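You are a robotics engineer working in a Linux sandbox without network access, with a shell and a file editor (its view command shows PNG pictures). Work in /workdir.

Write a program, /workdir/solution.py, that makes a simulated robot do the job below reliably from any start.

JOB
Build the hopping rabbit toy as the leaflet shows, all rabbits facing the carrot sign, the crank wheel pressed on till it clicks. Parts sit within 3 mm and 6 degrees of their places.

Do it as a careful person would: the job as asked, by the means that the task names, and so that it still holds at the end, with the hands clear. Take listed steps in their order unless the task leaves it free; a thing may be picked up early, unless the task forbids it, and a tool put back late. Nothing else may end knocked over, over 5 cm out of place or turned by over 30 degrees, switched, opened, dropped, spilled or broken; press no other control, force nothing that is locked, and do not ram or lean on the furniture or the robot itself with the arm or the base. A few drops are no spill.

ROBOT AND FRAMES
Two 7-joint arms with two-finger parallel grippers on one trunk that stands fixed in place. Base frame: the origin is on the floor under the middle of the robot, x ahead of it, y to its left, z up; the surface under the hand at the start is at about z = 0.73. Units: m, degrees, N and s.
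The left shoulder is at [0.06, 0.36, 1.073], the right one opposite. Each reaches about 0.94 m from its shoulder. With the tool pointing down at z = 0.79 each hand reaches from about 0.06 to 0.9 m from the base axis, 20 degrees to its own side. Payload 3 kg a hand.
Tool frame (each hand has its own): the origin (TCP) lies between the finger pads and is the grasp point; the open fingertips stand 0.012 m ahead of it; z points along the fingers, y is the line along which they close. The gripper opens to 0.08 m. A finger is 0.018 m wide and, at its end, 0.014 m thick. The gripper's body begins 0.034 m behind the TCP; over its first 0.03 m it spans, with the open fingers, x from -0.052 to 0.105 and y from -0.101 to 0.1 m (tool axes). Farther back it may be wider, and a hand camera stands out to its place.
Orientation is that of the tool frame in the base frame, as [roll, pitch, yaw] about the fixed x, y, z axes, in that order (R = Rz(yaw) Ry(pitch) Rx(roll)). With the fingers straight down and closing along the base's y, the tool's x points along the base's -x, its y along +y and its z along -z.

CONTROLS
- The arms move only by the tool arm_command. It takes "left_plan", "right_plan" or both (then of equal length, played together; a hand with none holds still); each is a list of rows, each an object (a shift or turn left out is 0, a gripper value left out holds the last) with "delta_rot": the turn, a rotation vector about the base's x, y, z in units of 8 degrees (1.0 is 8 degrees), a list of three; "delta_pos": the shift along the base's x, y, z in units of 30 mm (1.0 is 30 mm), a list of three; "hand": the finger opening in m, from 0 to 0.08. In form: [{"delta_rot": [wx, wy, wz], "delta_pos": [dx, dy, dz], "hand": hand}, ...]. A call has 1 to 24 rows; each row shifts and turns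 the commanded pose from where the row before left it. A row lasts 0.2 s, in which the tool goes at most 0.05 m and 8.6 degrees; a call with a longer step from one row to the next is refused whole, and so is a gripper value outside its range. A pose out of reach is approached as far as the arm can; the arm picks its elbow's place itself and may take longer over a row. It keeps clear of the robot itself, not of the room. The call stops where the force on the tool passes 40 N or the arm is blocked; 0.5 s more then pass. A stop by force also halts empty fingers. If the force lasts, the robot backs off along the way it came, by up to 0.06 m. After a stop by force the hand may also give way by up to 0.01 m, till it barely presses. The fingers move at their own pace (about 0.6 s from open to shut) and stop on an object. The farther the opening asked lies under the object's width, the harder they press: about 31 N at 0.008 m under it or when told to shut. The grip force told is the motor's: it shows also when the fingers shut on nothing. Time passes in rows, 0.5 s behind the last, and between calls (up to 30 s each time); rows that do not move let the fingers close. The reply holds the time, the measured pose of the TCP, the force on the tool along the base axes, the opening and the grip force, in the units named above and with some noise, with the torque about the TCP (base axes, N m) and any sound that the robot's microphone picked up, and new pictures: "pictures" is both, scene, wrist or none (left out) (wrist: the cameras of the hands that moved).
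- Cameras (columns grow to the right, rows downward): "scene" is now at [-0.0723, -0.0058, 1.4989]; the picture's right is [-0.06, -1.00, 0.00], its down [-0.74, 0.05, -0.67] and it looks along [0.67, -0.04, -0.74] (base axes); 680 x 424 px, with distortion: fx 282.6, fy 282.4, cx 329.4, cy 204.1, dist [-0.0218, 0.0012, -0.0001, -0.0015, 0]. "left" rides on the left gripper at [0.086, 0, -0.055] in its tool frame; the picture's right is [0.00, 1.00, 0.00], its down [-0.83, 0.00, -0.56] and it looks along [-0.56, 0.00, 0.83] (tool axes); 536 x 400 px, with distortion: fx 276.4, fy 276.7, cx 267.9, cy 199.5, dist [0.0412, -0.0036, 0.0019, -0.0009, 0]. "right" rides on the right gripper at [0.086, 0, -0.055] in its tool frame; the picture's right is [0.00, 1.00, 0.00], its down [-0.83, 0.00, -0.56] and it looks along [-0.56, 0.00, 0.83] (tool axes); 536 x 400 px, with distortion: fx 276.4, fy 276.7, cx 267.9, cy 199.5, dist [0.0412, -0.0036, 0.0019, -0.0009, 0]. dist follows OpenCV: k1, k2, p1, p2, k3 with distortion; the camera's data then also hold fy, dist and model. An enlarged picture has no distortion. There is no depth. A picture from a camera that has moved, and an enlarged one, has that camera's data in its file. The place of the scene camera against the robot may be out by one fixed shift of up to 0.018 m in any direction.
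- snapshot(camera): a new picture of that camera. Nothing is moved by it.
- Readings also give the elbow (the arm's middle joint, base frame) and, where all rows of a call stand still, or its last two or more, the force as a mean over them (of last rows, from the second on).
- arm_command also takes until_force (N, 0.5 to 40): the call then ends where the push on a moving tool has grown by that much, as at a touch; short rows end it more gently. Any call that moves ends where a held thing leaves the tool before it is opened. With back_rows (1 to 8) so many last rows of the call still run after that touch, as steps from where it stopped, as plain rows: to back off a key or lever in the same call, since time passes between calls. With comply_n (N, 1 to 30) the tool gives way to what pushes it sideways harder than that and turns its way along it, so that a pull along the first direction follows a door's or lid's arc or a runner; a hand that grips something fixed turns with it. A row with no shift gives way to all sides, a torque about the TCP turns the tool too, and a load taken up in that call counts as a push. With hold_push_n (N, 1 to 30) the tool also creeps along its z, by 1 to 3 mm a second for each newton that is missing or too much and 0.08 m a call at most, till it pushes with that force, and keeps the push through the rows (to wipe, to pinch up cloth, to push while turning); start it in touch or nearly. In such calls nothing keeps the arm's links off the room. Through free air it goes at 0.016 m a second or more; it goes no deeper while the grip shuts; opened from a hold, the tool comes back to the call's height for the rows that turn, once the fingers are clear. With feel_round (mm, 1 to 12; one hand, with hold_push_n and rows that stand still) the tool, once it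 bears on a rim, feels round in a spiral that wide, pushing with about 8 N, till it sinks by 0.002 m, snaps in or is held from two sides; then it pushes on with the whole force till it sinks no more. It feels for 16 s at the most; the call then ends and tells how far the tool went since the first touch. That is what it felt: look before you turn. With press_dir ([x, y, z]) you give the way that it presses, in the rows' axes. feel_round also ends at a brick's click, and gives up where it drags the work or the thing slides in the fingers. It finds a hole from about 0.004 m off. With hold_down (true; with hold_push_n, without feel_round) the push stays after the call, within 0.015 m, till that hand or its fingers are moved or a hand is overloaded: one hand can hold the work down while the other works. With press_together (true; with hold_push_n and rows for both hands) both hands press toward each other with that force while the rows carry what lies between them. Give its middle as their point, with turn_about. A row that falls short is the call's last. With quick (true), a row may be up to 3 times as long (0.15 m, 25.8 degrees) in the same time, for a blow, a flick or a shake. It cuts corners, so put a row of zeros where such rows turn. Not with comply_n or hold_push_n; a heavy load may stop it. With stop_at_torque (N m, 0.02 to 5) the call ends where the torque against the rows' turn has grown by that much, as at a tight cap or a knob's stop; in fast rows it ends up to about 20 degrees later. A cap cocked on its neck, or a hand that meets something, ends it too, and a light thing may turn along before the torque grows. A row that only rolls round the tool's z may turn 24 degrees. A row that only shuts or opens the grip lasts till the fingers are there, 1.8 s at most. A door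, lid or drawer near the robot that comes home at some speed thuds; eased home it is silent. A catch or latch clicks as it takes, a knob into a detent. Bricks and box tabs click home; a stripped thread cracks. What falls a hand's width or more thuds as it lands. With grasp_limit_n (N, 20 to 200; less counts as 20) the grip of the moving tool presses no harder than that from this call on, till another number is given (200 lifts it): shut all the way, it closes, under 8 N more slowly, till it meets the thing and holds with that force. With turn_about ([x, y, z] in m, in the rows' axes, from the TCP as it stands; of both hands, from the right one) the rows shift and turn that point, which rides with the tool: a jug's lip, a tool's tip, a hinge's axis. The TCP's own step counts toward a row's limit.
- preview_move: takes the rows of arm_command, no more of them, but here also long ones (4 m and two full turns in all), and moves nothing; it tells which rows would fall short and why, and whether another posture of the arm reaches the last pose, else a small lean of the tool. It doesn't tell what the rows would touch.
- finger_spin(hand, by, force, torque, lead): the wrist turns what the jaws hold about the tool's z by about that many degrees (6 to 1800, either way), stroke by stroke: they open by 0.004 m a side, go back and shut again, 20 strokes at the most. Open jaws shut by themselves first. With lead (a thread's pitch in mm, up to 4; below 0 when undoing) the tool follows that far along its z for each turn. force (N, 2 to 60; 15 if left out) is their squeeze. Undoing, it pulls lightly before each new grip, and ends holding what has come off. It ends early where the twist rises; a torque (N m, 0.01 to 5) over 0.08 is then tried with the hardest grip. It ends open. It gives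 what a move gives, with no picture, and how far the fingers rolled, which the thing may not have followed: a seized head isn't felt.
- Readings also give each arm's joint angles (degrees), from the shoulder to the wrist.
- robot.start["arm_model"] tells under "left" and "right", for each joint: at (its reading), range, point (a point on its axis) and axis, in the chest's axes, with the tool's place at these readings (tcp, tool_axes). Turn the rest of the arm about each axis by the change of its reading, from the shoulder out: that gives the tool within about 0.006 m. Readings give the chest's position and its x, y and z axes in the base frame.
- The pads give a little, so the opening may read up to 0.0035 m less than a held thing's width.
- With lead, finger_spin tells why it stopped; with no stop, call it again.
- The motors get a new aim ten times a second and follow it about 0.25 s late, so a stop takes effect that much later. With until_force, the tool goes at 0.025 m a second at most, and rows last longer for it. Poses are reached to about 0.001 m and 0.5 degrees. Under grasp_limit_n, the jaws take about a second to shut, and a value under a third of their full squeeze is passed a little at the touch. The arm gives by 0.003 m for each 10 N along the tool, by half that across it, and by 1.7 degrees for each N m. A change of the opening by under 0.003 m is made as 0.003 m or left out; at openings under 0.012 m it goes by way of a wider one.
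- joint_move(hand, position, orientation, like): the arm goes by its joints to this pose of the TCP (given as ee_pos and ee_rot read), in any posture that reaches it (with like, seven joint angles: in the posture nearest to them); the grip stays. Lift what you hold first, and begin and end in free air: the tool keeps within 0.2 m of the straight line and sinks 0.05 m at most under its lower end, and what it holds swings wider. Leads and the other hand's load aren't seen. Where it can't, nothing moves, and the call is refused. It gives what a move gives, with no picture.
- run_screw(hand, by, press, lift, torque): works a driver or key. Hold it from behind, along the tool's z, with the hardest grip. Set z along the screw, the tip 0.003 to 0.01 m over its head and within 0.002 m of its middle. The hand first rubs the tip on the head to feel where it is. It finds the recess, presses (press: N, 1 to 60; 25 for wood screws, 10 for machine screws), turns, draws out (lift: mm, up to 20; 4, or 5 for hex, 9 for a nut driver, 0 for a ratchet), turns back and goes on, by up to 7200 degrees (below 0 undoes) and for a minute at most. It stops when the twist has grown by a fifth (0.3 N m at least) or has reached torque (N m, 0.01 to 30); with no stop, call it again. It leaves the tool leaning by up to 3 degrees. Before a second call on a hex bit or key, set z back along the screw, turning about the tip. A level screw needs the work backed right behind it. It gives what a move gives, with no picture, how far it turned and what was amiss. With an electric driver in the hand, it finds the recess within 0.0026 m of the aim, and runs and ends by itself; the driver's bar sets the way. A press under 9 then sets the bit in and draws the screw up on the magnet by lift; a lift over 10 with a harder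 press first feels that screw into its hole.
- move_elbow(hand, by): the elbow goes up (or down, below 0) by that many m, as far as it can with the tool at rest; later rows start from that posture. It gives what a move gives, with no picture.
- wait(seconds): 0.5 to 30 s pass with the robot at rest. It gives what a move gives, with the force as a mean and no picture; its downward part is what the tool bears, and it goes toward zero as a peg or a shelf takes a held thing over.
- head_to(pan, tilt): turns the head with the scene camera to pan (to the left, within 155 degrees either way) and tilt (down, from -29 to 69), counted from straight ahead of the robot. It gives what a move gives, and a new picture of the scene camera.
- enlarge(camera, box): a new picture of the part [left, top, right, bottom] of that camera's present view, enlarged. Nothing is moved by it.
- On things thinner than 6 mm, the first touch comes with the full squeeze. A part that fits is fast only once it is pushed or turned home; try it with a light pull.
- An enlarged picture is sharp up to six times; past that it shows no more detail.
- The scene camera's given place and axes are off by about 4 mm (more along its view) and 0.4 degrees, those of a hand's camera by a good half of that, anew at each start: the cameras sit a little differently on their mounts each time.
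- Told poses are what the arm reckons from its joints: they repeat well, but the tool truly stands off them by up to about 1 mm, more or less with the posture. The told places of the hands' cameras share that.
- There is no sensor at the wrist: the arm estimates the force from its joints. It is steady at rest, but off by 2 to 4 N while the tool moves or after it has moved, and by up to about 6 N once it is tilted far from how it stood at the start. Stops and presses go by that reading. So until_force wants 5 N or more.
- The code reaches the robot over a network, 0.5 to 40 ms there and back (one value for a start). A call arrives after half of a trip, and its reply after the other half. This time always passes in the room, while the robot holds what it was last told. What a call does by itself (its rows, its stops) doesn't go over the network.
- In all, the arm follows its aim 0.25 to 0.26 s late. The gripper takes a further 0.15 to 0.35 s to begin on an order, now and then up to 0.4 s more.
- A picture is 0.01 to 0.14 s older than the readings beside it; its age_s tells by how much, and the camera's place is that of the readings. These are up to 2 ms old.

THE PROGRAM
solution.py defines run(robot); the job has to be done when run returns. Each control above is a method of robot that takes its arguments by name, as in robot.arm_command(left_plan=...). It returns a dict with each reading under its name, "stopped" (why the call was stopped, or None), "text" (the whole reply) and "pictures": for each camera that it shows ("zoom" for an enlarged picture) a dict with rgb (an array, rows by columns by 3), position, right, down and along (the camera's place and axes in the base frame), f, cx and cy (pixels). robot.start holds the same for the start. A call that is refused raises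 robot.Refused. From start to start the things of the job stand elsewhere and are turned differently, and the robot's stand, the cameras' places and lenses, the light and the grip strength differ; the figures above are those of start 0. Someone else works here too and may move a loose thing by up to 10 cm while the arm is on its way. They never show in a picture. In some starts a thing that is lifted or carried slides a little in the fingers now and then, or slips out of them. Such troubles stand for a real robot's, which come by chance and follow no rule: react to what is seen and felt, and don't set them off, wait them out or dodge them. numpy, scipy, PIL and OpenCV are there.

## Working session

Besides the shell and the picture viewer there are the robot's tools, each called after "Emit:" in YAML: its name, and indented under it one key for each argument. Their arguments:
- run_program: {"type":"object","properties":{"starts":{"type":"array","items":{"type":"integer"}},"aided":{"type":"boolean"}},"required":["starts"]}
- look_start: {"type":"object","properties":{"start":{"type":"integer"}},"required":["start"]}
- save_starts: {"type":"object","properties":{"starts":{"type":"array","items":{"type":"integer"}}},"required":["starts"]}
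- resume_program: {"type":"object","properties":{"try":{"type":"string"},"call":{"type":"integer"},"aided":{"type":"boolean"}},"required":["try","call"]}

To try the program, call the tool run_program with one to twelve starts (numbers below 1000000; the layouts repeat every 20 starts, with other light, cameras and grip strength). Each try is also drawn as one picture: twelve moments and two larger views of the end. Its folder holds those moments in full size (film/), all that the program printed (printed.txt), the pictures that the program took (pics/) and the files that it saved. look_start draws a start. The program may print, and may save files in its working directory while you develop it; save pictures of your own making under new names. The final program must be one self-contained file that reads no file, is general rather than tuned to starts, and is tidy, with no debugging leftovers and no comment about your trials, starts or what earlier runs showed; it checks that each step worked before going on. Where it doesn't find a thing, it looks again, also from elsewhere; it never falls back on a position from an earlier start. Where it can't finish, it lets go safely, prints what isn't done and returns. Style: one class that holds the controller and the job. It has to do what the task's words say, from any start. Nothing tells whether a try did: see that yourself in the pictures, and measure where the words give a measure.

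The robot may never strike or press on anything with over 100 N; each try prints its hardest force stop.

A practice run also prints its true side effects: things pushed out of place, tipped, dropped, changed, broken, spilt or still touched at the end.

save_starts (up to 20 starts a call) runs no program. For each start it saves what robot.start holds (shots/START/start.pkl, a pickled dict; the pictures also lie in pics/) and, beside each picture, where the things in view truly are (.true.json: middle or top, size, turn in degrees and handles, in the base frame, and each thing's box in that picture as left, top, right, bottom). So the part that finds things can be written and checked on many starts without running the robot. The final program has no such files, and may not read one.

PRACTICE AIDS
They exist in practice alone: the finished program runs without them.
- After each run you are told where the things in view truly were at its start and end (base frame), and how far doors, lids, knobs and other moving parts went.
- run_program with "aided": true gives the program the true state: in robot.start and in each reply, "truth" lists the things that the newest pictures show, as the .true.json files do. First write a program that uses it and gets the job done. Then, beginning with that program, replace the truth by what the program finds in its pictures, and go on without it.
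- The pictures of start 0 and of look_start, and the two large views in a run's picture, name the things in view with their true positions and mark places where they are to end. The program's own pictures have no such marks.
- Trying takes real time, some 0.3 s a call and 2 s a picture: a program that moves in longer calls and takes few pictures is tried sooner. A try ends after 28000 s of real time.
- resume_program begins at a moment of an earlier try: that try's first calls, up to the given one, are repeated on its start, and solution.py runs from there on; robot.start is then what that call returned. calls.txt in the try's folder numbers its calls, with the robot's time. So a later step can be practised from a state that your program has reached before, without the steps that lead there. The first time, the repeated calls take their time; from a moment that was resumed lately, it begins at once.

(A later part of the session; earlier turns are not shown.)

```bash
cd /workdir; cat src/30_vision.py
```

```text
# ---------------------------------------------------------------- pictures

View = namedtuple("View", "image camera focal centre dist scene")
Fit = namedtuple("Fit", "pose match")
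# How far a thing may be off: the spread of its shifts and turns, the spans from which its edges are
# drawn in, and the shift and the turn within a plane over which it is sought if it is not there.
Leeway = namedtuple("Leeway", "spread spans reach angle plane", defaults=(0, 0, ALONG_Z))
PLAUSIBLE, FOUND, SURE = 0.35, 0.6, 0.85


def told_camera(picture):
    camera = shift(*np.multiply(picture["position"], 1000))
    axes = np.stack([picture["right"], picture["down"], picture["along"]], 1)
    camera[:3, :3] = Rotation.from_matrix(axes).as_matrix()
    return camera


def as_view(picture, camera, scene=()):
    focal = np.array([picture["f"], picture.get("fy", picture["f"])])
    centre = np.array([picture["cx"], picture["cy"]]) - 0.5
    return View(picture["rgb"].astype(np.float32), camera, focal, centre, picture.get("dist", np.zeros(5)), scene)


def project(view, points):
    """Pixel coordinates and depths of points given in the base frame."""
    local = (points - view.camera[:3, 3]) @ view.camera[:3, :3]
    depth = np.maximum(local[..., 2], 1e-3)
    x, y = np.clip(local[..., 0] / depth, -5, 5), np.clip(local[..., 1] / depth, -5, 5)
    k1, k2, p1, p2, k3 = view.dist
    r = np.minimum(x * x + y * y, 4)
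    bulge = 1 + r * (k1 + r * (k2 + r * k3))
    bent = np.stack([x * bulge + 2 * p1 * x * y + p2 * (r + 2 * x * x),
                     y * bulge + p1 * (r + 2 * y * y) + 2 * p2 * x * y], -1)
    return bent * view.focal + view.centre, local[..., 2]


def in_frame(view, pixels, margin):
    height, width = view.image.shape[:2]
    return ((pixels > margin) & (pixels < np.array([width, height]) - 1 - margin)).all(-1)


def box_around(view, points, margin=16, least=0.2):
    """The part of the picture to enlarge for these points, or None if that gains nothing."""
    size = np.array(view.image.shape[1::-1])
    pixels = project(view, points)[0]
    low, high = np.maximum(pixels.min(0) - margin, 0), np.minimum(pixels.max(0) + margin, size)
    share = max(((high - low) / size).max(), least)
    if share > 0.85 or (high <= low).any():
        return None
    corner = np.clip((low + high - share * size) / 2, 0, size - share * size)
    return [int(value) for value in np.r_[corner, corner + share * size]]


def sample(image, pixels):
    flat = pixels.reshape(len(pixels), -1, 2).astype(np.float32)
    values = cv2.remap(image, flat, None, cv2.INTER_LINEAR, borderMode=cv2.BORDER_REPLICATE)
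    return values.reshape(*pixels.shape[:-1], -1)


def colour_at(view, points):
    return sample(view.image, project(view, points)[0])


def edge_points(thing, pose, view, others=(), spacing=7.0):
    """Points on the thing's visible edges (in its frame), and the edges' normals in the picture."""
    eye = view.camera[:3, 3]
    sight = unit(carry(inverse(pose), eye) - thing.ends.mean(1))
    facing = np.einsum("efk,ek->ef", thing.normals, sight)
    front = facing >= 0
    drawn = (front[:, 0] != front[:, 1]) | (thing.sharp & (facing.min(1) >= 0))
    ends = thing.ends[drawn]
    pixels, depth = project(view, carry(pose, ends))
    length = np.linalg.norm(pixels[:, 1] - pixels[:, 0], axis=1) * (depth.max(1) > 10)
    total = np.r_[0, np.cumsum(np.minimum(length, 4000))]
    marks = np.arange(spacing / 2, total[-1], spacing)
    edge = np.searchsorted(total, marks) - 1
    part = (marks - total[edge]) / np.diff(total)[edge]
    run = ends[edge, 1] - ends[edge, 0]
    points = ends[edge, 0] + run * part[:, None]
    pixels, depth = project(view, carry(pose, points))
    keep = in_frame(view, pixels, 4) & (depth > 20)
    keep[keep] = in_sight(carry(pose, points[keep]), eye, [(thing, pose), *others, *view.scene])
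    tangent = unit(project(view, carry(pose, points[keep] + 0.05 * unit(run[keep])))[0] - pixels[keep])
    return points[keep], tangent[:, ::-1] * [1, -1]


def edges_near(view, pixels, normals, span):
    """Along each normal the four best steps in colour: their distances and strengths."""
    across = np.arange(-span - 3, span + 3.1, 0.5)
    along = np.linspace(-3, 3, 5)
    tangents = normals[:, ::-1] * [-1, 1]
    grid = (pixels[:, None, None] + across[:, None, None] * normals[:, None, None]
            + along[:, None] * tangents[:, None, None])
    slope = gaussian_filter1d(sample(view.image, grid).mean(2), 1.6, axis=1, order=1)
    strength = 2 * np.linalg.norm(slope, axis=2)
    before, here, after = strength[:, :-2], strength[:, 1:-1], strength[:, 2:]
    peaks = np.where((here > before) & (here >= after) & (here > 2.5), here, 0)
    place = across[1:-1] + 0.25 * (before - after) / np.minimum(before - 2 * here + after, -1e-6)
    best = np.argsort(-peaks / (1 + (across[1:-1] / span) ** 2), axis=1)[:, :4]
    return np.take_along_axis(place, best, 1), np.take_along_axis(peaks, best, 1)


def pixel_slopes(view, pose, points, normals):
    """How far the points move along their normals for a small shift and turn of the pose."""
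    to_camera = inverse(view.camera) @ pose
    local = carry(to_camera, points)
    flat = normals * view.focal / local[:, 2:]
    push = np.c_[flat, -(flat * local[:, :2]).sum(1) / local[:, 2]] @ to_camera[:3, :3]
    return np.c_[push, np.radians(np.cross(points, push))]


def best_change(slopes, place, trust, reach, stiffness, away):
    """The small change of pose that puts most points on an edge, out of many starting guesses."""
    likely = inverse((slopes.T / reach ** 2) @ slopes * 12 / len(reach) + stiffness)
    changes = np.random.default_rng(0).standard_normal((32, 6)) @ np.linalg.cholesky(likely).T
    changes[0] = 0
    products = (slopes[:, :, None] * slopes[:, None]).reshape(-1, 36)
    for share in np.geomspace(0.3, 0.08, 8):
        scale = np.maximum(reach * share, 0.7)
        closeness = 1 / (1 + ((place - (changes @ slopes.T)[..., None]) / scale[:, None]) ** 2)
        pull = trust * closeness ** 2
        weight = pull.max(2) / (4 * scale ** 2)
        target = place[np.arange(len(place)), pull.argmax(2)]
        score = (trust * closeness).max(2).sum(1) / 4 - ((changes + away) @ stiffness * (changes + away)).sum(1)
        changes = np.linalg.solve((weight @ products).reshape(-1, 6, 6) + stiffness,
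                                  ((weight * target) @ slopes - stiffness @ away)[..., None])[..., 0]
    return changes[score.argmax()]


def fit(thing, guess, views, spread, others=(), spans=(2.5, 0.8), prior=None):
    """Draws the thing's edges onto those in the views, from up to the spans away.

    The spread tells how far the pose may be from the prior, in the prior's shifts and turns.
    """
    prior = guess if prior is None else prior
    pose, match = guess, 0.0
    stiffness = np.diag(np.asarray(spread, float) ** -2.0)
    for span in spans:
        rows = []
        for view in views:
            points, normals = edge_points(thing, pose, view, others)
            if len(points):
                pixels, depth = project(view, carry(pose, points))
                reach = float(np.clip(span * view.focal[0] / np.median(depth), 2, 30))
                place, strength = edges_near(view, pixels, normals, reach)
                rows.append((pixel_slopes(view, pose, points, normals), place, strength, np.full(len(points), reach)))
        if not rows:
            return Fit(guess, 0.0)
        slopes, place, strength, reach = (np.concatenate(column) for column in zip(*rows))
        change = best_change(slopes, place, strength / (strength + 6), reach, stiffness, offset(pose, prior))
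        pose = pose @ step(change)
        miss = np.abs(place - (slopes @ change)[:, None])
        match = ((miss < 1.2) & (strength > 0)).any(1).sum() / (len(miss) + 5)
    return Fit(pose, match)


def edge_field(image):
    """Per pixel, the edge's normal as a doubled angle, of length 1 where the edge is plain."""
    light = cv2.GaussianBlur(np.sqrt(image + 10), (0, 0), 0.8)
    across, down = (cv2.Sobel(light, cv2.CV_32F, *order, scale=1 / 8) for order in ((1, 0), (0, 1)))
    parts = np.dstack([(across ** 2 - down ** 2).sum(2), (2 * across * down).sum(2), (across ** 2 + down ** 2).sum(2)])
    parts = cv2.GaussianBlur(parts, (0, 0), 0.8)
    return cv2.GaussianBlur(parts[..., :2] / (parts[..., 2:] + 0.15), (0, 0), 0.8)


def coarse(view, point, grain):
    """The view scaled down till a pixel covers about the grain at this point."""
    size = np.array(view.image.shape[1::-1])
    small = (size * min(np.linalg.norm(point - view.camera[:3, 3]) / grain / view.focal[0], 1)).round().astype(int)
    return view._replace(image=cv2.resize(view.image, tuple(small), interpolation=cv2.INTER_AREA),
                         focal=view.focal * small / size, centre=(view.centre + 0.5) * small / size - 0.5)


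def search(thing, guesses, view, reach, others=(), count=3, grain=1.0, plane=np.eye(4)):
    """The poses whose edges best meet the picture's, from the guesses shifted along the plane's x and y.

    The grain is the size of the smallest detail to go by.
    """
    centre = carry(guesses[0], thing.corners.mean(0))
    view = coarse(view, centre, grain)
    field = np.pad(edge_field(view.image), ((1, 1), (1, 1), (0, 0)))
    pitch = 2.0 * np.linalg.norm(centre - view.camera[:3, 3]) / view.focal[0]
    line = np.arange(-(reach // pitch), reach // pitch + 1) * pitch
    shifts = np.stack(np.meshgrid(line, line), -1).reshape(-1, 2) @ plane[:3, :2].T
    found = []
    for guess in guesses:
        points, normals = edge_points(thing, guess, view, others, spacing=2.0)
        if len(points) < 12:
            continue
        some = np.unique(np.linspace(0, len(points) - 1, 100).astype(int))
        points, (across, down) = carry(guess, points[some]), normals[some].T
        seen = sample(field, project(view, points + shifts[:, None])[0] + 1)
        score = (seen[..., 0] @ (across ** 2 - down ** 2) + seen[..., 1] @ (2 * across * down)) / (len(points) + 10)
        grid = score.reshape(len(line), -1).astype(np.float32)
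        peaks = np.flatnonzero(grid == cv2.dilate(grid, np.ones((5, 5))))
        found += [(score[i], shift(*shifts[i]) @ guess) for i in peaks[np.argsort(-score[peaks])[:count]]]
    best = []
    for _, pose in sorted(found, key=lambda entry: -entry[0]):
        if len(best) < count and all(apart(thing, pose, other) > 2 * pitch for other in best):
            best.append(pose)
    return best


def apart(thing, one, other):
    """How far the thing's corners are at most between two poses."""
    return np.linalg.norm(carry(one - other, thing.corners), axis=1).max()


def best_fit(thing, guesses, views, spread, others, spans):
    fits = [fit(thing, guess, views, spread, others, spans) for guess in guesses]
    return max(fits, key=lambda found: found.match, default=Fit(None, 0.0))


def find(thing, guess, views, others, leeway):
    """Fits the thing; where it is not plainly at the guess, seeks it in the first view."""
    spread, spans, reach, angle, plane = leeway
    found = fit(thing, guess, views, spread, others, spans)
    if reach and found.match < SURE:
        grain = max(reach / 50, 1.0)
        steps = int(np.radians(angle) * np.abs(thing.corners @ plane[:3, :2]).max() / (3 * grain)) + 1
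        guesses = [guess @ turn(*spin * plane[:3, 2]) for spin in np.linspace(-angle, angle, 2 * steps + 1)]
        guesses = search(thing, guesses, views[0], reach, others, grain=grain, plane=guess @ plane)
        sought = best_fit(thing, guesses, views, spread, others, spans)
        if sought.match > found.match + 0.05:
            return sought
    return found


def find_mat(view, height):
    """The rough pose of the green mat, with the brown plinth on its far half, and how well it agrees."""
    cell, origin = 10.0, np.array([-100.0, -1000.0])
    rows, columns = np.mgrid[:160, :200]
    pixels = project(view, np.dstack([origin[0] + rows * cell, origin[1] + columns * cell, 0 * rows + height]))[0]
    red, green, _ = np.moveaxis(sample(view.image, pixels), 2, 0)
    tint = np.where(in_frame(view, pixels, 0), (green - red) / (green + red + 10), np.nan)
    tint = np.nan_to_num(np.clip((tint - np.nanmedian(tint)) / 0.08 - 1, -1, 1), nan=-0.5).astype(np.float32)
    best = -np.inf, None
    ahead, aside = np.mgrid[-45:46, -45:46] * cell
    for yaw in range(-180, 180, 3):
        x, y = np.moveaxis(np.dstack([ahead, aside]) @ turn(z=yaw)[:2, :2], 2, 0)
        mat, rim = (abs(x) < 160) & (abs(y) < 350), (abs(x) < 200) & (abs(y) < 390)
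        plinth = (abs(x - 70) < 50) & (abs(y) < 125)
        pattern = (2.0 * mat - rim - 2.0 * plinth).astype(np.float32)
        score = cv2.matchTemplate(tint, pattern, cv2.TM_CCORR) / rim.sum()
        place = np.unravel_index(score.argmax(), score.shape)
        if score[place] > best[0]:
            best = score[place], shift(*(origin + (np.array(place) + 45) * cell), height) @ turn(z=yaw)
    return best[::-1]


# ---------------------------------------------------------------- things that lie anywhere

CELL = 1.5


def covered(view, scene, margin=2):
    """The pixels within the margin of the scene's solids."""
    mask = np.zeros(view.image.shape[:2], np.uint8)
    for thing, pose in scene:
        for body in thing.prisms:
            corners = np.array([(*corner, z) for corner in body.rings[0] for z in (body.low, body.high)])
            pixels, depth = project(view, carry(pose @ body.frame, corners))
            if depth.min() > 0:
                cv2.fillConvexPoly(mask, cv2.convexHull(pixels.round().astype(np.int32)), 1)
    return cv2.dilate(mask, np.ones((2 * margin + 1, 2 * margin + 1))) > 0


def overhead(view, mat):
    """The mat and the table beside it, redrawn as if the camera looked straight down; NaN where they are not in sight."""
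    eye = carry(inverse(mat), view.camera[:3, 3])
    x, y = np.meshgrid(np.arange(-195, 400, CELL), np.arange(650, -650, -CELL))
    image = np.where(covered(view, view.scene, 12)[..., None], np.nan, view.image)
    image[[0, -1]] = image[:, [0, -1]] = np.nan
    image = sample(image, project(view, carry(mat, np.dstack([x, y, 0 * x])))[0])
    centre = (eye[:2] - [x[0, 0], y[0, 0]]) * [1, -1] / CELL
    return View(image, mat @ shift(*eye) @ turn(x=180), np.full(2, eye[2] / CELL), centre, np.zeros(5), ())


def oddness(view, mat, parts):
    """An overhead view that is 1 where the colour is not that of what should lie there, below 0 where it is, else 0."""
    view = overhead(view, mat)
    light = np.log(view.image + 10)
    parts = sorted(parts, key=lambda part: -carry(part[1], part[0].corners)[:, 2].max())
    layers = [(covered(view, [part]), -0.4 * (part[0] is PLINTH or part[0] is DECK)) for part in parts]
    layers += [(covered(view, [(HOLDERS, mat)], 1), -0.4), (covered(view, [(MAT, mat @ np.diag([0.98, 0.99, 0, 1]))], 0), -1),
               (~covered(view, [(MAT, mat), (LEAFLET, mat @ np.diag([1, 2, 0, 1]))]), -1)]
    free = np.isfinite(light[..., 0])
    distance, least = np.ones(free.shape), np.zeros(free.shape)
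    for area, floor in layers:
        if floor and (area & free).any():
            least[area & free] = floor
            change = light - np.median(light[area & free], 0)
            tint = np.linalg.norm(change[..., ::2] - change[..., 1:2], axis=2)
            distance[area] = np.fmin(distance, np.maximum(tint, 0.3 * (least == -1) * change.mean(2)))[area]
        free &= ~area
    odd = np.clip((distance - 0.22) / 0.05, least, least < 0)
    return view._replace(image=cv2.medianBlur(odd.astype(np.float32), 5))


def heat(odd, size):
    return cv2.GaussianBlur(np.maximum(odd.image, 0), (0, 0), size / 4)


def odd_spots(odd, scene, size, count=3):
    """The points of the scene that lie behind the largest odd patches."""
    eye, warmth = odd.camera[:3, 3], heat(odd, size)
    peaks = np.argwhere((warmth == cv2.dilate(warmth, np.ones((int(size), int(size))))) & (warmth > 0.04))
    for row, column in peaks[np.argsort(-warmth[tuple(peaks.T)])[:count]]:
        ground = carry(odd.camera, CELL * np.r_[[column, row] - odd.centre, odd.focal[0]])
        ray = eye + (ground - eye) * np.linspace(0.3, 1.2, 300)[:, None]
        yield ray[in_sight(ray, eye, scene).argmin()]


def silhouette_scores(points, spins, centres, odd, grain):
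    """How well the points cover the odd pixels, for each spin about each centre."""
    origin, depth = project(odd, centres.mean(0))
    pixels = project(odd, points @ spins.inv().as_matrix() + centres.mean(0))[0] - origin
    grain *= odd.focal[0] / max(depth, 1)
    cells = (pixels / grain).round().astype(int)
    low, size = cells.min((0, 1)), np.ptp(cells, axis=(0, 1)) + 1
    masks = np.zeros((len(spins), *size), np.float32)
    masks[np.arange(len(spins))[:, None], cells[..., 0] - low[0], cells[..., 1] - low[1]] = 1
    grid = (np.indices(size).reshape(2, -1).T + low) * grain
    patches = sample(cv2.GaussianBlur(odd.image, (0, 0), grain / 3), project(odd, centres)[0][:, None] + grid)[..., 0]
    return masks.reshape(len(spins), -1) @ patches.T


def by_silhouettes(thing, twins, spot, odds, random, count=30):
    """The poses, in front of the spot as the first view sees it, in which the thing best covers the odd pixels."""
    points, radius = filling(thing, 800), bounding_ball(thing)[1]
    middle, back = points.mean(0), odds[0].camera[:3, 3] - spot
    centres = spot + np.outer(random.uniform(-0.03, 0.4, 4000), back) + random.uniform(-1, 1, (4000, 3)) * (radius / 3 + 5)
    warmth = sum(np.sqrt(sample(heat(odd, radius), project(odd, centres)[0])[:, 0]) for odd in odds)

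    def ranked(spins, centres, cells):
        scores = sum(silhouette_scores(points - middle, spins, centres, odd, radius / cells) for odd in odds)
        return ((scores[i].max(), spins[i], centres[scores[i].argmax()]) for i in np.argsort(-scores.max(1)))

    found, alike = [], Rotation.from_matrix(np.array(twins)[:, :3, :3])
    for score, spin, centre in ranked(Rotation.random(4000, random), centres[np.argsort(-warmth)[:600]], 10):
        if all((other.inv() * spin * alike).magnitude().min() > 0.35 for _, other, _ in found):
            found.append((score, spin, centre))
        if len(found) == count:
            break
    for angle, way in ((7, 0.08), (4, 0.05), (2, 0.03)):
        found = [next(ranked(Rotation.from_rotvec(random.normal(0, angle, (60, 3)), degrees=True) * spin,
                             centre + random.normal(0, way * radius, (60, 3)), 16)) for _, spin, centre in found]
    found.sort(key=lambda entry: -entry[0])
    return [shift(*centre) @ turn(*spin.as_rotvec(degrees=True)) @ shift(*-middle) for _, spin, centre in found]


def evidence(thing, poses, view, known):
    """For each pose, the share of the thing's edges that the picture shows and that no known thing accounts for."""
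    view = coarse(view, carry(poses[0], thing.corners.mean(0)), 0.4)
    view = view._replace(image=cv2.medianBlur(view.image, 5))
    unclaimed, shares = np.ones(view.image.shape[:2], np.float32), np.zeros(len(poses))
    for other, pose in known:
        for pixel in project(view, carry(pose, edge_points(other, pose, view, known, 3)[0]))[0]:
            cv2.circle(unclaimed, pixel.round().astype(int), 3, 0, -1)
    for index, pose in enumerate(poses):
        points, normals = edge_points(thing, pose, view, known, 4.0)
        if len(points):
            pixels = project(view, carry(pose, points))[0]
            place, strength = edges_near(view, pixels, normals, 3)
            shown = ((np.abs(place[:, 0]) < 1) & (strength[:, 0] > 0)) @ sample(unclaimed, pixels)[:, 0]
            whole = len(edge_points(thing, pose, view._replace(scene=()), (), 4.0)[0])
            shares[index] = shown / (0.7 * len(points) + 0.3 * whole + 15)
    return shares


def likeliest(thing, guesses, views, known):
    """Fits the thing from each rough guess; gives the pose that the views bear out best and that is not within known things."""
    middle, radius = bounding_ball(thing)
    views, points = [coarse(view, carry(guesses[0], middle), max(0.5, radius / 100)) for view in views], filling(thing, 300)
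    poses = [fit(thing, guess, views, (8, 8, 8, 12, 12, 12), known, (6, 3, 1.5, 0.8)).pose for guess in guesses]
    shares = np.prod([evidence(thing, poses, view, known) for view in views], 0) ** (1 / len(views))
    shares *= [(1 - inside(carry(raised(pose, 3), points), known).mean()) ** 3 for pose in poses]
    return Fit(poses[shares.argmax()], shares.max())
```

```bash
cd /workdir; cat mk.sh; cat dev/x64.py; cat dev/lg; cat dev/sub.py; ls dev; nproc
```

```text
#!/bin/bash
# mk.sh final | mk.sh 'python settings' [extra file]
cd /workdir
if [ "$1" = final ]; then cat src/*.py > solution.py; else cat src/*.py dev/hook.py $2 > solution.py; echo "$1" >> solution.py; fi
python -c "import ast;ast.parse(open('solution.py').read())"

# several drops per run; a part that can't be mounted is skipped
def FAULTS(rng):
    out={}
    for group,count in GROUPS:
        for i in rng.choice(len(group),count,replace=False):
            if rng.random()<0.65: out[(group[i],'lift')]=('drop',tuple(np.r_[rng.uniform(-18,18,2),rng.uniform(0,45)].round().tolist()),tuple(rng.uniform(-9,9,3).round().tolist()))
            else: out[(group[i],'way')]=('drop',round(float(rng.uniform(0.05,0.9)),2))
    return out
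GUIDE_NAMES,RABBIT_NAMES=list(PARTS)[5:8],list(PARTS)[8:11]
def MAIN(d):
    d.ATTEMPTS=9; d.find_kit(); lost=[]
    for name in PARTS:
        if name in d.built or PARTS[name].parent in lost: continue
        t=d.robot.clock
        try: d.mount_part(name); log('RESULT',name,'ok','dropped' if any(f[0]==name for f in d.fired) else '','%.0fs'%(d.robot.clock-t))
        except (Setback,Lost) as e:
            log('RESULT',name,'LOST','%.0fs'%(d.robot.clock-t)); builtins.print('LOST',name); lost.append(name); d.withdraw(); d.let_go()
            if name.endswith(('wall','shaft','deck')): break
            if name in RABBIT_NAMES+GUIDE_NAMES: lost+=GUIDE_NAMES
    d.withdraw()
#!/bin/bash
grep -v '^  File\|^    \|^Traceback' /workdir/runs/$1/log.txt | sed 's/  */ /g; s/\[ /[/g; s/ \]/]/g' | cut -c1-${2:-170}
def sub(p,a,b):
    s=open(p).read(); assert s.count(a)==1,(p,a,s.count(a)); open(p,'w').write(s.replace(a,b))
g,k,v,j=['/workdir/src/'+n for n in ('10_geom.py','20_kit.py','30_vision.py','40_job.py')]
anom.py
base.py
bob.py
calgrid.py
cat.py
dm.py
e1.py
e2.py
e3.py
e4.py
e5.py
e6.py
e7.py
e8.py
founds.pkl
hook.py
lg
loc.py
loc2.py
m1.py
m2.py
m3.py
m4.py
m5.py
m6.py
m7.py
m8.py
m9.py
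meas1.py
meas2.py
mont.py
off.py
p1.py
p10.py
p2.py
p3.py
p4.py
p5.py
p6.py
p7.py
p8.py
p9.py
pfit.py
rect.py
s1.py
s2.py
sc.py
sil.py
smoke.py
stats.py
sub.py
t1.py
t2.py
t3.py
t4.py
t5.py
t6.py
t7.py
util.py
vis.py
vv.py
x1.py
x30.py
x31.py
x40.py
x41.py
x42.py
x43.py
x50.py
x51.py
x60.py
x61.py
x62.py
x63.py
x64.py
zoomchk.py
2
```

```bash
cd /workdir; cat dev/hook.py; cat src/20_kit.py
```

```text
# ================================================================ DEV HOOKS
import pickle, os, json, glob, time, traceback, builtins
np.set_printoptions(precision=2, suppress=True, linewidth=200)
LOG = open('log.txt', 'w')
def log(*a):
    builtins.print(*a, file=LOG, flush=True)
SAID = []
def print(*a):
    log('PRINT', *a)
    if str(a) not in SAID: SAID.append(str(a)); builtins.print(*[str(x)[:50] for x in a])
class Counting:
    def __init__(s, r): s.r = r; s.n = 0; s.start = r.start; s.Refused = r.Refused; s.truth = r.start.get('truth'); s.clock = 0
    def __getattr__(s, k):
        f = getattr(s.r, k)
        def g(**kw):
            s.n += 1; r = f(**kw)
            if r.get('truth'): s.truth = r['truth']
            s.clock = r.get('clock', s.clock)
            extra = [l for l in r['text'].split('\n') if l.strip() and l.split(':')[0] not in r and 'picture' not in l and 'truth' not in l]
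            if k == 'preview_move': log('   preview', r['text'][:150].replace('\n', ' | '))
            elif r.get('stopped') or extra or r.get('heard'): log('   !! call', s.n, k, r.get('stopped'), r.get('heard'), [e[:160] for e in extra])
            return r
        return g
def draw_items(view, items, others):
    im = np.clip(view.image[..., ::-1], 0, 255).astype('u1').copy()
    for t, p in items:
        pts, n = edge_points(t, p, view, others)
        if not len(pts): continue
        q, _ = project(view, carry(p, pts)); pl, st = edges_near(view, q, n, 3); ok = ((abs(pl) < 1.2) & (st > 0)).any(1)
        for a, o in zip(q, ok): cv2.circle(im, (int(a[0] * 16), int(a[1] * 16)), 14, (255, 255, 0) if o else (255, 0, 255), -1, cv2.LINE_AA, 4)
    return cv2.resize(im, (536, 400)) if im.shape[1] > 600 else cv2.resize(im[::-1, ::-1], (536, 400))
_find, LAST = find, [None]
def find(thing, guess, views, others, leeway):
    LAST[0] = F = _find(thing, guess, views, others, leeway); LAST[1:] = [(thing, others)]; return F
class Dev(ToyBuilder):
    k = 0; fired = ()
    def dump(s, views, side):
        s.k += 1
        if SAVE: pickle.dump(dict(views=[(x.image.astype('u1'), x.camera, x.focal, x.centre, x.dist) for x in views], tool=s.tool(side if side != 'head' else 'left'), tools={h: s.tool(h) for h in s.OTHER}, gaps={h: s.gap(h) for h in s.OTHER}, gap=s.gap(side if side != 'head' else 'left'), side=side, at=dict(s.at), hold=s.hold and tuple(s.hold), built=list(s.built), truth=s.robot.truth), open('v%03d.pkl' % s.k, 'wb'))
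    def look(s, side, *c):
        s.last = v = super().look(side, *c); s.dump(v, side); return v
    def look_from_head(s, *a, **kw):
        x = super().look_from_head(*a, **kw); s.dump([x], 'head'); return x
    def tab_places(s):
        r = super().tab_places(); log('  tabs', np.array(r)); return r
    def peck(s, *a):
        s.fault('peck'); r = super().peck(*a); log(' PECK', s.hold.name, r); return r
    def squeeze_hands(s, w):
        super().squeeze_hands(w); log('  squeeze', w, s.now['left_force'], s.now['right_force'])
    def true_miss(s, name, pose):
        c = s.shapes[name].corners; c = carry(pose, c); mid = (c.min(0) + c.max(0)) / 2
        d = [mid - np.array(t['centre']) * 1000 for t in s.robot.truth or [] if name.split()[-1] in t['name'].split() and 'centre' in t]
        return min(d, key=np.linalg.norm).round(1) if d else None
    def misplacement(s, names, views, leeway, frame=None, **kw):
        fr = s.at[names[0]] if frame is None else frame; who = sys._getframe(1).f_code.co_name
        if who == 'measure': who = sys._getframe(2).f_code.co_name
        try: return super().misplacement(names, views, leeway, frame, **kw)
        finally:
            F, (th, others) = LAST; new = F.pose @ inverse(fr) @ s.at[names[0]]
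            log('  v%03d c%d' % (s.k, s.robot.n), who, names[0], '+%d' % (len(names) - 1), 'moved', offset(F.pose, fr) if who == 'set_right' else offset(new, s.at[names[0]]), 'match %.2f' % F.match, 'true', None if who == 'set_right' else s.true_miss(names[0], new))
            if SAVE: cv2.imwrite('m%03d_%s_%s.jpg' % (s.k, who[-5:], names[0].replace(' ', '_')), np.hstack([draw_items(v, [(th, F.pose)], others) for v in views]))
    def calibrate(s, side):
        m = s.mount[side]; super().calibrate(side); log('calib', side, offset(s.mount[side], m))
    def play(s, plans, **kw):
        try: return super().play(plans, **kw)
        finally:
            for side in plans:
                t = s.tool(side); rel = 'seat %s' % offset(s.at[s.hold.name], s.pose_of(s.seat(s.hold.name))) if s.holds(side) else 'at %s' % t[:3, 3].round()
                log('  move c%d t%.0f' % (s.robot.n, s.robot.clock), side[0], 'err', (t - s.goal[side])[:3, 3].round(1), 'F', s.now[side + '_force'], 'gap %.1f' % s.gap(side), rel, 'q', np.round(s.now[side + '_joint angles']).astype(int))
    def plan(s, name):
        t = time.time(); h, p = super().plan(name); a, b = s.at[name] @ h.tool @ aimed(0), s.pose_of(p) @ h.tool @ aimed(0)
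        log(' PLAN', name, h.side, 'w', h.width, 'tcp', h.tool[:3, 3].round(1), 'lean/yaw %.0f %.0f -> %.0f %.0f' % (tilt(a), heading(a), tilt(b), heading(b)), 'to', p.parent, p.pose[:3, 3].round(), '%.1fs' % (time.time() - t)); return h, p
    def fault(s, stage):
        """FAULTS: {(part, stage): ('drop', share) | ('slide', dx, dz, turn)}"""
        key = (s.hold.name, stage) if s.hold else None
        if key in FAULTS and key not in s.fired:
            s.fired = (*s.fired, key); f = FAULTS[key]; side = s.hold.side
            if f[0] == 'drop':
                if len(f) > 1: s.move(side, shift(*f[1]) @ s.tool(side) @ turn(*(f[2] if len(f) > 2 else (0, 0, 0))))
                log('FAULT', key, f); s.robot.arm_command(**{side + '_plan': [{'hand': min(0.08, s.hold.width / 1000 + 0.025)}, {}, {}]}); s.robot.arm_command(**{side + '_plan': [{'hand': 0}, {}]})
    def carry_to(s, pose):
        s.leave(s.hold.side); s.fault('lift'); key = (s.hold.name, 'way'); side = s.hold.side
        if key in FAULTS and key not in s.fired:
            s.make_room(side); rows = s.rows(side, s.way(side, s.tool(side), pose @ s.hold.tool), s.FAST); c = np.cumsum([np.linalg.norm(r['delta_pos']) for r in rows]); k = max(1, int(np.searchsorted(c, c[-1] * FAULTS[key][1])))
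            s.fired = (*s.fired, key); log('FAULT', key, FAULTS[key], k, len(rows))
            rows[k - 1] = {**rows[k - 1], 'hand': min(0.08, s.hold.width / 1000 + 0.02)}; s.play({side: rows + [{}] * 3 + [{'hand': 0}] + [{}] * 4})
        super().carry_to(pose); s.fault('hover')
    def push_aside(s, name):
        t = time.time(); p = s.at[name]; super().push_aside(name); log(' PUSH', name, (s.at[name] - p)[:3, 3], '%.0fs' % (time.time() - t))
    def locate(s, name):
        s.rounds = 0; super().locate(name)
    def sightings(s, name, side, likely):
        s.rounds += 1
        if s.rounds > ROUNDS: raise Lost('dev: enough')
        t = time.time(); k = s.k + 1; r = super().sightings(name, side, likely)
        log('  SIGHT v%03d' % k, name, side, '%.1fs' % (time.time() - t), *["%s%s" % (carry(inverse(s.at['mat']), x.spot).round(), '*' * len(x.guesses)) for x in r])
        if SAVE and r: cv2.imwrite('m%03d_odd_%s.jpg' % (k, name.replace(' ', '_')), (127 + 127 * r[0].odd.image).astype('u1'))
        return r
    def close_up(s, *a):
        s.over = super().close_up(*a); return s.over
    def confirm(s, name, sighting):
        t = time.time(); F = super().confirm(name, sighting)
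        if F.pose is None: log('  CONFIRM none'); return F
        log('  CONFIRM v%03d' % s.k, name, '%.1fs' % (time.time() - t), 'match %.2f' % F.match, offset(F.pose, s.at['mat']), 'true', s.true_miss(name, F.pose))
        if SAVE: cv2.imwrite('m%03d_confi_%s.jpg' % (s.k, name.replace(' ', '_')), np.hstack([draw_items(v, [(s.shapes[name], F.pose)], s.around(name)) for v in (sighting.close_up, s.over)]))
        return F
    def unwind(s, side, limit):
        q = s.now[side + '_joint angles']; super().unwind(side, limit)
        if abs(q[2]) > limit: log('UNWIND', side, limit, np.round(q), np.round(s.now[side + '_joint angles']))
    def pick(s, hold):
        key = (hold.name, 'grip')
        if key in FAULTS and key not in s.fired:
            s.fired = (*s.fired, key); dx, dz, a = FAULTS[key][1:]; log('FAULT', key, FAULTS[key])
            super().pick(hold._replace(tool=hold.tool @ shift(dx, 0, dz) @ turn(y=a))); s.hold = hold
        else: super().pick(hold)
    def save_state(s):
        plain = lambda v: {k: plain(x) for k, x in v.items()} if isinstance(v, dict) else (type(v).__name__, [plain(x) for x in v]) if hasattr(v, '_fields') else [plain(x) for x in v] if isinstance(v, list) else ('tuple', [plain(x) for x in v]) if isinstance(v, tuple) else v
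        d = {k: v for k, v in s.__dict__.items() if k not in ('robot', 'now', 'find_kit', 'last', 'over', 'random')}; d['head'] = s.head._replace(scene=())
        pickle.dump(plain(d), open('state_%d.pkl' % s.robot.n, 'wb'))
    def recover(s, name, place, failures):
        log('== RECOVER', name, failures, 'call', s.robot.n); s.save_state(); return super().recover(name, place, failures)
    def inspect(s):
        log('== INSPECT call', s.robot.n); s.save_state(); super().inspect(); log('crank roll', offset(s.at['crank wheel'], s.at['plinth'])[4])
    def mount_part(s, name, *a):
        log('== %s call %d t %.0f' % (name, s.robot.n, s.robot.clock)); s.save_state()
        if name == STOP: raise SystemExit
        super().mount_part(name, *a)
def unplain(v):
    if isinstance(v, dict): return {k: unplain(x) for k, x in v.items()}
    if isinstance(v, list): return [unplain(x) for x in v]
    if isinstance(v, tuple): return tuple(unplain(x) for x in v[1]) if v[0] == 'tuple' else globals()[v[0]](*[unplain(x) for x in v[1]])
    return v
def run(robot):
    global FAULTS
    r = Counting(robot)
    if RESUME:
        d = Dev.__new__(Dev); d.__dict__.update(unplain(pickle.load(open(RESUME, 'rb')))); d.robot = r; d.random = np.random.default_rng(0); d.now = robot.wait(seconds=0.5); d.find_kit = lambda: None
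        r.n = int(RESUME.split('_')[-1][:-4]) + 1
    else: d = Dev(r)
    if callable(FAULTS): FAULTS = FAULTS(np.random.default_rng(int(robot.start['pictures']['scene']['rgb'].sum()))); log('FAULTS', FAULTS)
    try: MAIN(d)
    except SystemExit: pass
    except Exception as e:
        log(traceback.format_exc()); builtins.print('ENDED', repr(e))
    builtins.print('built', len(d.built), 'calls', r.n, 'clock', r.clock)
import sys
ROUNDS = 4
SAVE, STOP, RESUME, FAULTS, MAIN = True, None, None, {}, lambda d: d.run()
# ---------------------------------------------------------------- the kit

WALL_Y = 100.0
CAM_Y = (66.0, 12.0, -42.0)
CARROT_Y = -82.0
CAM_RADIUS = 20.0
CAM_CENTRES = ((0.0, -7.0), (6.06, 3.5), (-6.06, 3.5))

PLINTH = shape(prism(rounded(100, 250, 6), 0, 18, holes=[rectangle(44.5, 5.5, 0, y) for y in (WALL_Y, -WALL_Y)]))
WALL = shape(prism(mirrored([
    (19.5, 0), (22, 3.5), (22, 11), (40, 11), (40, 51), (29, 93), (23, 93), (23, 104.5), (20.5, 108),
    (13.5, 108), (11, 104.5), (11, 93), (7.8, 93), (4.35, 89), (4.35, 45)]), -2.5, 2.5, ALONG_Y))
SHAFT = shape(
    prism(circle(4), -126.4, -124, ALONG_Y, taper=(0.62, 1)),
    prism(circle(4), -124, 111, ALONG_Y),
    prism(circle(4), 111, 112, ALONG_Y, taper=(1, 0.74)),
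    prism(circle(8), 88, 94.1, ALONG_Y),
    prism(circle(8), 94.1, 96.4, ALONG_Y, taper=(1, 0.74)),
    prism(circle(8), -94.1, -88, ALONG_Y),
    prism(circle(8), -96.4, -94.1, ALONG_Y, taper=(0.74, 1)),
    *[prism(circle(CAM_RADIUS, -x, z), y - 7.2, y + 7.2, ALONG_Y) for y, (x, z) in zip(CAM_Y, CAM_CENTRES)])
CRANK = shape(
    prism(circle(22, sides=48), -0.8, 0, ALONG_Y, holes=[circle(4.8)], taper=(1, 0.962)),
    prism(circle(22, sides=48), -16.3, -0.8, ALONG_Y),
    prism(circle(22, sides=48), -17.1, -16.3, ALONG_Y, taper=(0.962, 1)),
    prism(circle(5, 0, -14), -39, -17.1, ALONG_Y))
DECK = shape(prism(rounded(58, 228, 4.3), 0, 10, holes=(
    [rectangle(12.6, 5.6, x, y) for x in (17, -17) for y in (WALL_Y, -WALL_Y)]
    + [rectangle(16.4, 16.4, 0, y) for y in CAM_Y] + [rectangle(5.4, 10.4, 0, CARROT_Y)])))
GUIDE = shape(
    prism(rectangle(16, 16), 0, 2.5, taper=(13 / 16, 1)),
    prism(rectangle(16, 16), 2.5, 14),
    prism(rectangle(22, 22), 14, 26, holes=[rectangle(11.4, 11.4)]))
RABBIT = shape(
    prism(rectangle(8, 8), 0, 1.6, taper=(0.63, 1)),
    prism(rectangle(8, 8), 1.6, 70),
    prism([(-15.5, 62), (9.5, 62), (12.1, 63.4), (15.6, 66.4), (19, 65.5), (22.3, 66.8), (23.8, 70.1),
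           (22.6, 73.6), (19, 74.9), (18.2, 80.5), (13.8, 85.7), (8.1, 88.8), (-1.6, 89.2), (-2.5, 94.3),
           (0.8, 100.6), (2.9, 107.6), (2.8, 112.1), (0.1, 113.7), (-3.2, 110.5), (-6.3, 105.1), (-8, 111.4),
           (-10.4, 114.3), (-13.1, 111.3), (-13.8, 104.6), (-12.9, 96.2), (-17.7, 94.6), (-21.5, 90.9),
           (-22.7, 86.9), (-21, 82.7), (-16.9, 80.2), (-12.4, 79.8), (-13.1, 74.1), (-11.4, 68.4),
           (-15.6, 67.8), (-17.9, 66.5), (-18, 63.6)], -2.5, 2.5, ALONG_X))
CARROT = shape(prism(mirrored([
    (3.5, 0), (4.8, 2.5), (4.8, 13), (6.5, 13), (10.5, 43), (8, 51), (4, 51), (11, 69), (4, 64), (0, 74)]), -2.5, 2.5, ALONG_X))
MAT = shape(block((-160, 160), (-350, 350), (-20, 0)))
HOLDERS = shape(
    *[block((48, 92), (y + side - 3, y + side + 3), (0, 14)) for y in (190, 245) for side in (5.9, -5.9)],
    *[prism(rectangle(22.8, 22.8, -70, y), 0, 26, holes=[rectangle(8.8, 8.8, -70, y)]) for y in (170, 242, 314)],
    *[prism(rectangle(31, 31, -70, y), 0, 8, holes=[rectangle(17, 17, -70, y)]) for y in (-185, -240, -295)],
    *[block((-56, -34), (y - 4, y + 4), (0, 26)) for y in (104, -104)],
    *[block((x - 3.1, x + 3.1), (y - 4, y + 4), (26, 34)) for x in (-52.8, -37.2) for y in (104, -104)],
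    *[block((x - 3, x + 3), (-302, -278), (0, 14)) for x in (64.1, 75.9)],
    *[block((-151, -93), (y - 5, y + 5), (0, 10)) for y in (40, -62)],
    *[block((x - 3, x + 3), (-207.5, -189.5), (0, 6)) for x in (51, 89)],
    block((62, 78), (-226.5, -216.5), (0, 3)))

BOARD = joined((MAT, np.eye(4)), (HOLDERS, np.eye(4)))
TABLE_Z = -20.0
TABLE = shape(block((-300, 500), (-900, 900), (-60, TABLE_Z)))
LEAFLET = shape(prism([(-450, 30), (-205, 30), (-300, 260), (-450, 260)], -350, 350, ALONG_Y))

# A grip is the usual way to take an upright part; a pinch is a pair of faces to take it by from any side.
Grip = namedtuple("Grip", "side point yaw leans")
Pinch = namedtuple("Pinch", "point yaw width roll", defaults=(0,))
# within: how well it must be lined up along x and y; sunk: how deep it stands in its holder;
# twins: moves that leave it the same; rests: turns after which it can be laid on a flat top.
Kind = namedtuple("Kind", "shape form width within sunk twins rests grips pinches")
WALLS = Kind(WALL, "flat", 5, (0.6, 0.15), 14, spun(2), [(90, 0, 0)],
             [Grip("left", (-17, 0, 79), 0, (0, 15)), Grip("right", (-17, 0, 79), 0, (0, 35))],
             [Pinch((0, 0, 100), 90, 46), Pinch((-17, 0, 100), 90, 12), Pinch((0, 0, 7), 90, 44),
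              *[Pinch((x, 0, z), 0, 5) for x, z in ((-17, 79), (-17, 98), (-30, 45), (-30, 20), (0, 10))]])
SHAFTS = Kind(SHAFT, "round", 8, (0.6, 0.6), 8, spun(1), [(0, 0, 0)],
              [Grip("left", (0, 39, 0), -90, (0, 0)), Grip("right", (0, -65, 0), 90, (0, 0))],
              [Pinch((0, y, 0), 90, 8) for y in (39, -15, -65)])
CRANKS = Kind(CRANK, "round", 43, None, 0, spun(1), [(0, 0, 0), (-90, 0, 0), (180, 0, 0)],
              [Grip("right", (0, -11, -4), -90, (-15, -15))],
              [Pinch((0, -14, 0), 90, 43, roll) for roll in range(0, 180, 15)])
DECKS = Kind(DECK, "solid", 58, (0.6, 0.15), 0, [np.eye(4), shift(z=10) @ turn(y=180)], [(0, 0, 0)],
             [Grip("left", (0, 22, 5), -90, (0, 0)), Grip("right", (0, -22, 5), 90, (0, 0))],
             [*[Pinch((0, y, 5), 90, 58) for y in (22, -22, 85, -85)], Pinch((19, 0, 5), 90, 10, 90)])
GUIDES = Kind(GUIDE, "solid", 22, (0.4, 0.4), 8, spun(4), [(0, 0, 0), (0, 90, 0), (0, 105, 0), (0, 180, 0)],
              [Grip(side, (0, 0, 24), 0, (0, 30)) for side in ("right", "left")],
              [Pinch((0, 0, 21), 0, 22), Pinch((0, 0, 26), 0, 22), Pinch((-5, 0, 20), 0, 22), Pinch((0, 0, 13), 90, 26, 90)])
RABBITS = Kind(RABBIT, "flat", 5, (0.4, 0.4), 26, spun(1), [(0, 90, 0), (0, -90, 0)],
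               [Grip("left", (0, -2, 83), -90, (15, 45))],
               [Pinch((0, -5.4, 106), 0, 16.7), Pinch((0, -2, 83), 90, 5), Pinch((0, 3, 68), 0, 41.5),
                *[Pinch((0, 0, z), yaw, 8) for z in (10, 28, 45) for yaw in (0, 90)]])
CARROTS = Kind(CARROT, "flat", 5, (0.15, 0.6), 14, spun(2), [(0, 90, 0)],
               [Grip("right", (0, 0, 44), 90, (30, 40))],
               [Pinch((0, 0, 43), 0, 21), Pinch((0, 0, 4), 0, 9.6), Pinch((0, 0, 44), 90, 5), Pinch((0, 0, 20), 90, 5)])

# home: on the mat; seat: on the plinth; depth: how far it goes into its parent.
Part = namedtuple("Part", "kind home seat parent depth")
PARTS = {
    "right wall": Part(WALLS, (70, 190, 0), (0, -WALL_Y, 7), "plinth", 11),
    "left wall": Part(WALLS, (70, 245, 0), (0, WALL_Y, 7), "plinth", 11),
    "cam shaft": Part(SHAFTS, (-45, 0, 30), (0, 0, 56), "plinth", 52),
    "crank wheel": Part(CRANKS, (70, -189.5, 22), (0, -112, 56), "cam shaft", 14),
    "deck": Part(DECKS, (-122, 0, 10), (0, 0, 100), "plinth", 15),
    "left guide": Part(GUIDES, (-70, -185, 0), (0, CAM_Y[0], 96), "deck", 14),
    "middle guide": Part(GUIDES, (-70, -240, 0), (0, CAM_Y[1], 96), "deck", 14),
    "right guide": Part(GUIDES, (-70, -295, 0), (0, CAM_Y[2], 96), "deck", 14),
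    "yellow rabbit": Part(RABBITS, (-70, 314, 0), (0, CAM_Y[2], 69), "right guide", 53),
    "pink rabbit": Part(RABBITS, (-70, 242, 0), (0, CAM_Y[1], 69), "middle guide", 53),
    "white rabbit": Part(RABBITS, (-70, 170, 0), (0, CAM_Y[0], 69), "left guide", 53),
    "carrot sign": Part(CARROTS, (70, -290, 0), (0, CARROT_Y, 97), "deck", 13),
}
SHAPES = {"mat": BOARD, "plinth": PLINTH, **{name: part.kind.shape for name, part in PARTS.items()}}
HOMES = {"mat": (0, 0, 0), "plinth": (60, 0, 0), **{name: part.home for name, part in PARTS.items()}}
KIT = joined((MAT, np.eye(4)), *[(SHAPES[name], shift(*HOMES[name])) for name in ("plinth", *PARTS)])


# ---------------------------------------------------------------- the hand

GROOVE = 3.7
HAND = shape(block((-24, 24), (-102, 102), (-100, -33)), block((-53, -24), (-19, 19), (-80, -37)),
             block((24, 92), (-19, 19), (-88, -63)),
             prism([(-73, -64), (-92, -51), (-112, -75), (-92, -89)], -19, 19, ALONG_Y),
             prism(circle(50, sides=8), -280, -100))
WRIST = shape(block((-55, 55), (-55, 55), (-55, 55)))
HAND_UNDERSIDE = np.array(
    [(x, y, -34) for x in (-22, 22) for y in range(-100, 101, 25)]
    + [(x, y, z) for x, z in ((-52, -38), (74, -64), (92, -52), (111, -75)) for y in (-18, 18)], float)


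@cache
def fingers(gap):
    side_view = np.array([(0, 10.7), (0, -5.8), (7.5, -5.8), (8, -36), (36, -36), (16, -5), (15.5, 10.7)])
    finger = shape(prism(side_view + [gap / 2, 0], -10, 10, ALONG_X))
    return joined((finger, np.eye(4)), (finger, turn(z=180)))


def pad_edges(gap):
    """The edges of the black pads that the hand's camera sees best."""
    one = np.array([[(9, 9.75, -5.24), (9, 9.75, 9.96)], [(9, 1, 9.96), (9, 9.5, 9.96)],
                    [(-8.8, 1, -5.24), (-8.8, 6, -5.24)]]) + [0, gap / 2, 0]
    return shape(lines=np.vstack([one, one * [1, -1, 1]]))


def cube(centre, half):
    return centre + half * (np.indices((2, 2, 2)).reshape(3, -1).T * 2 - 1)
```

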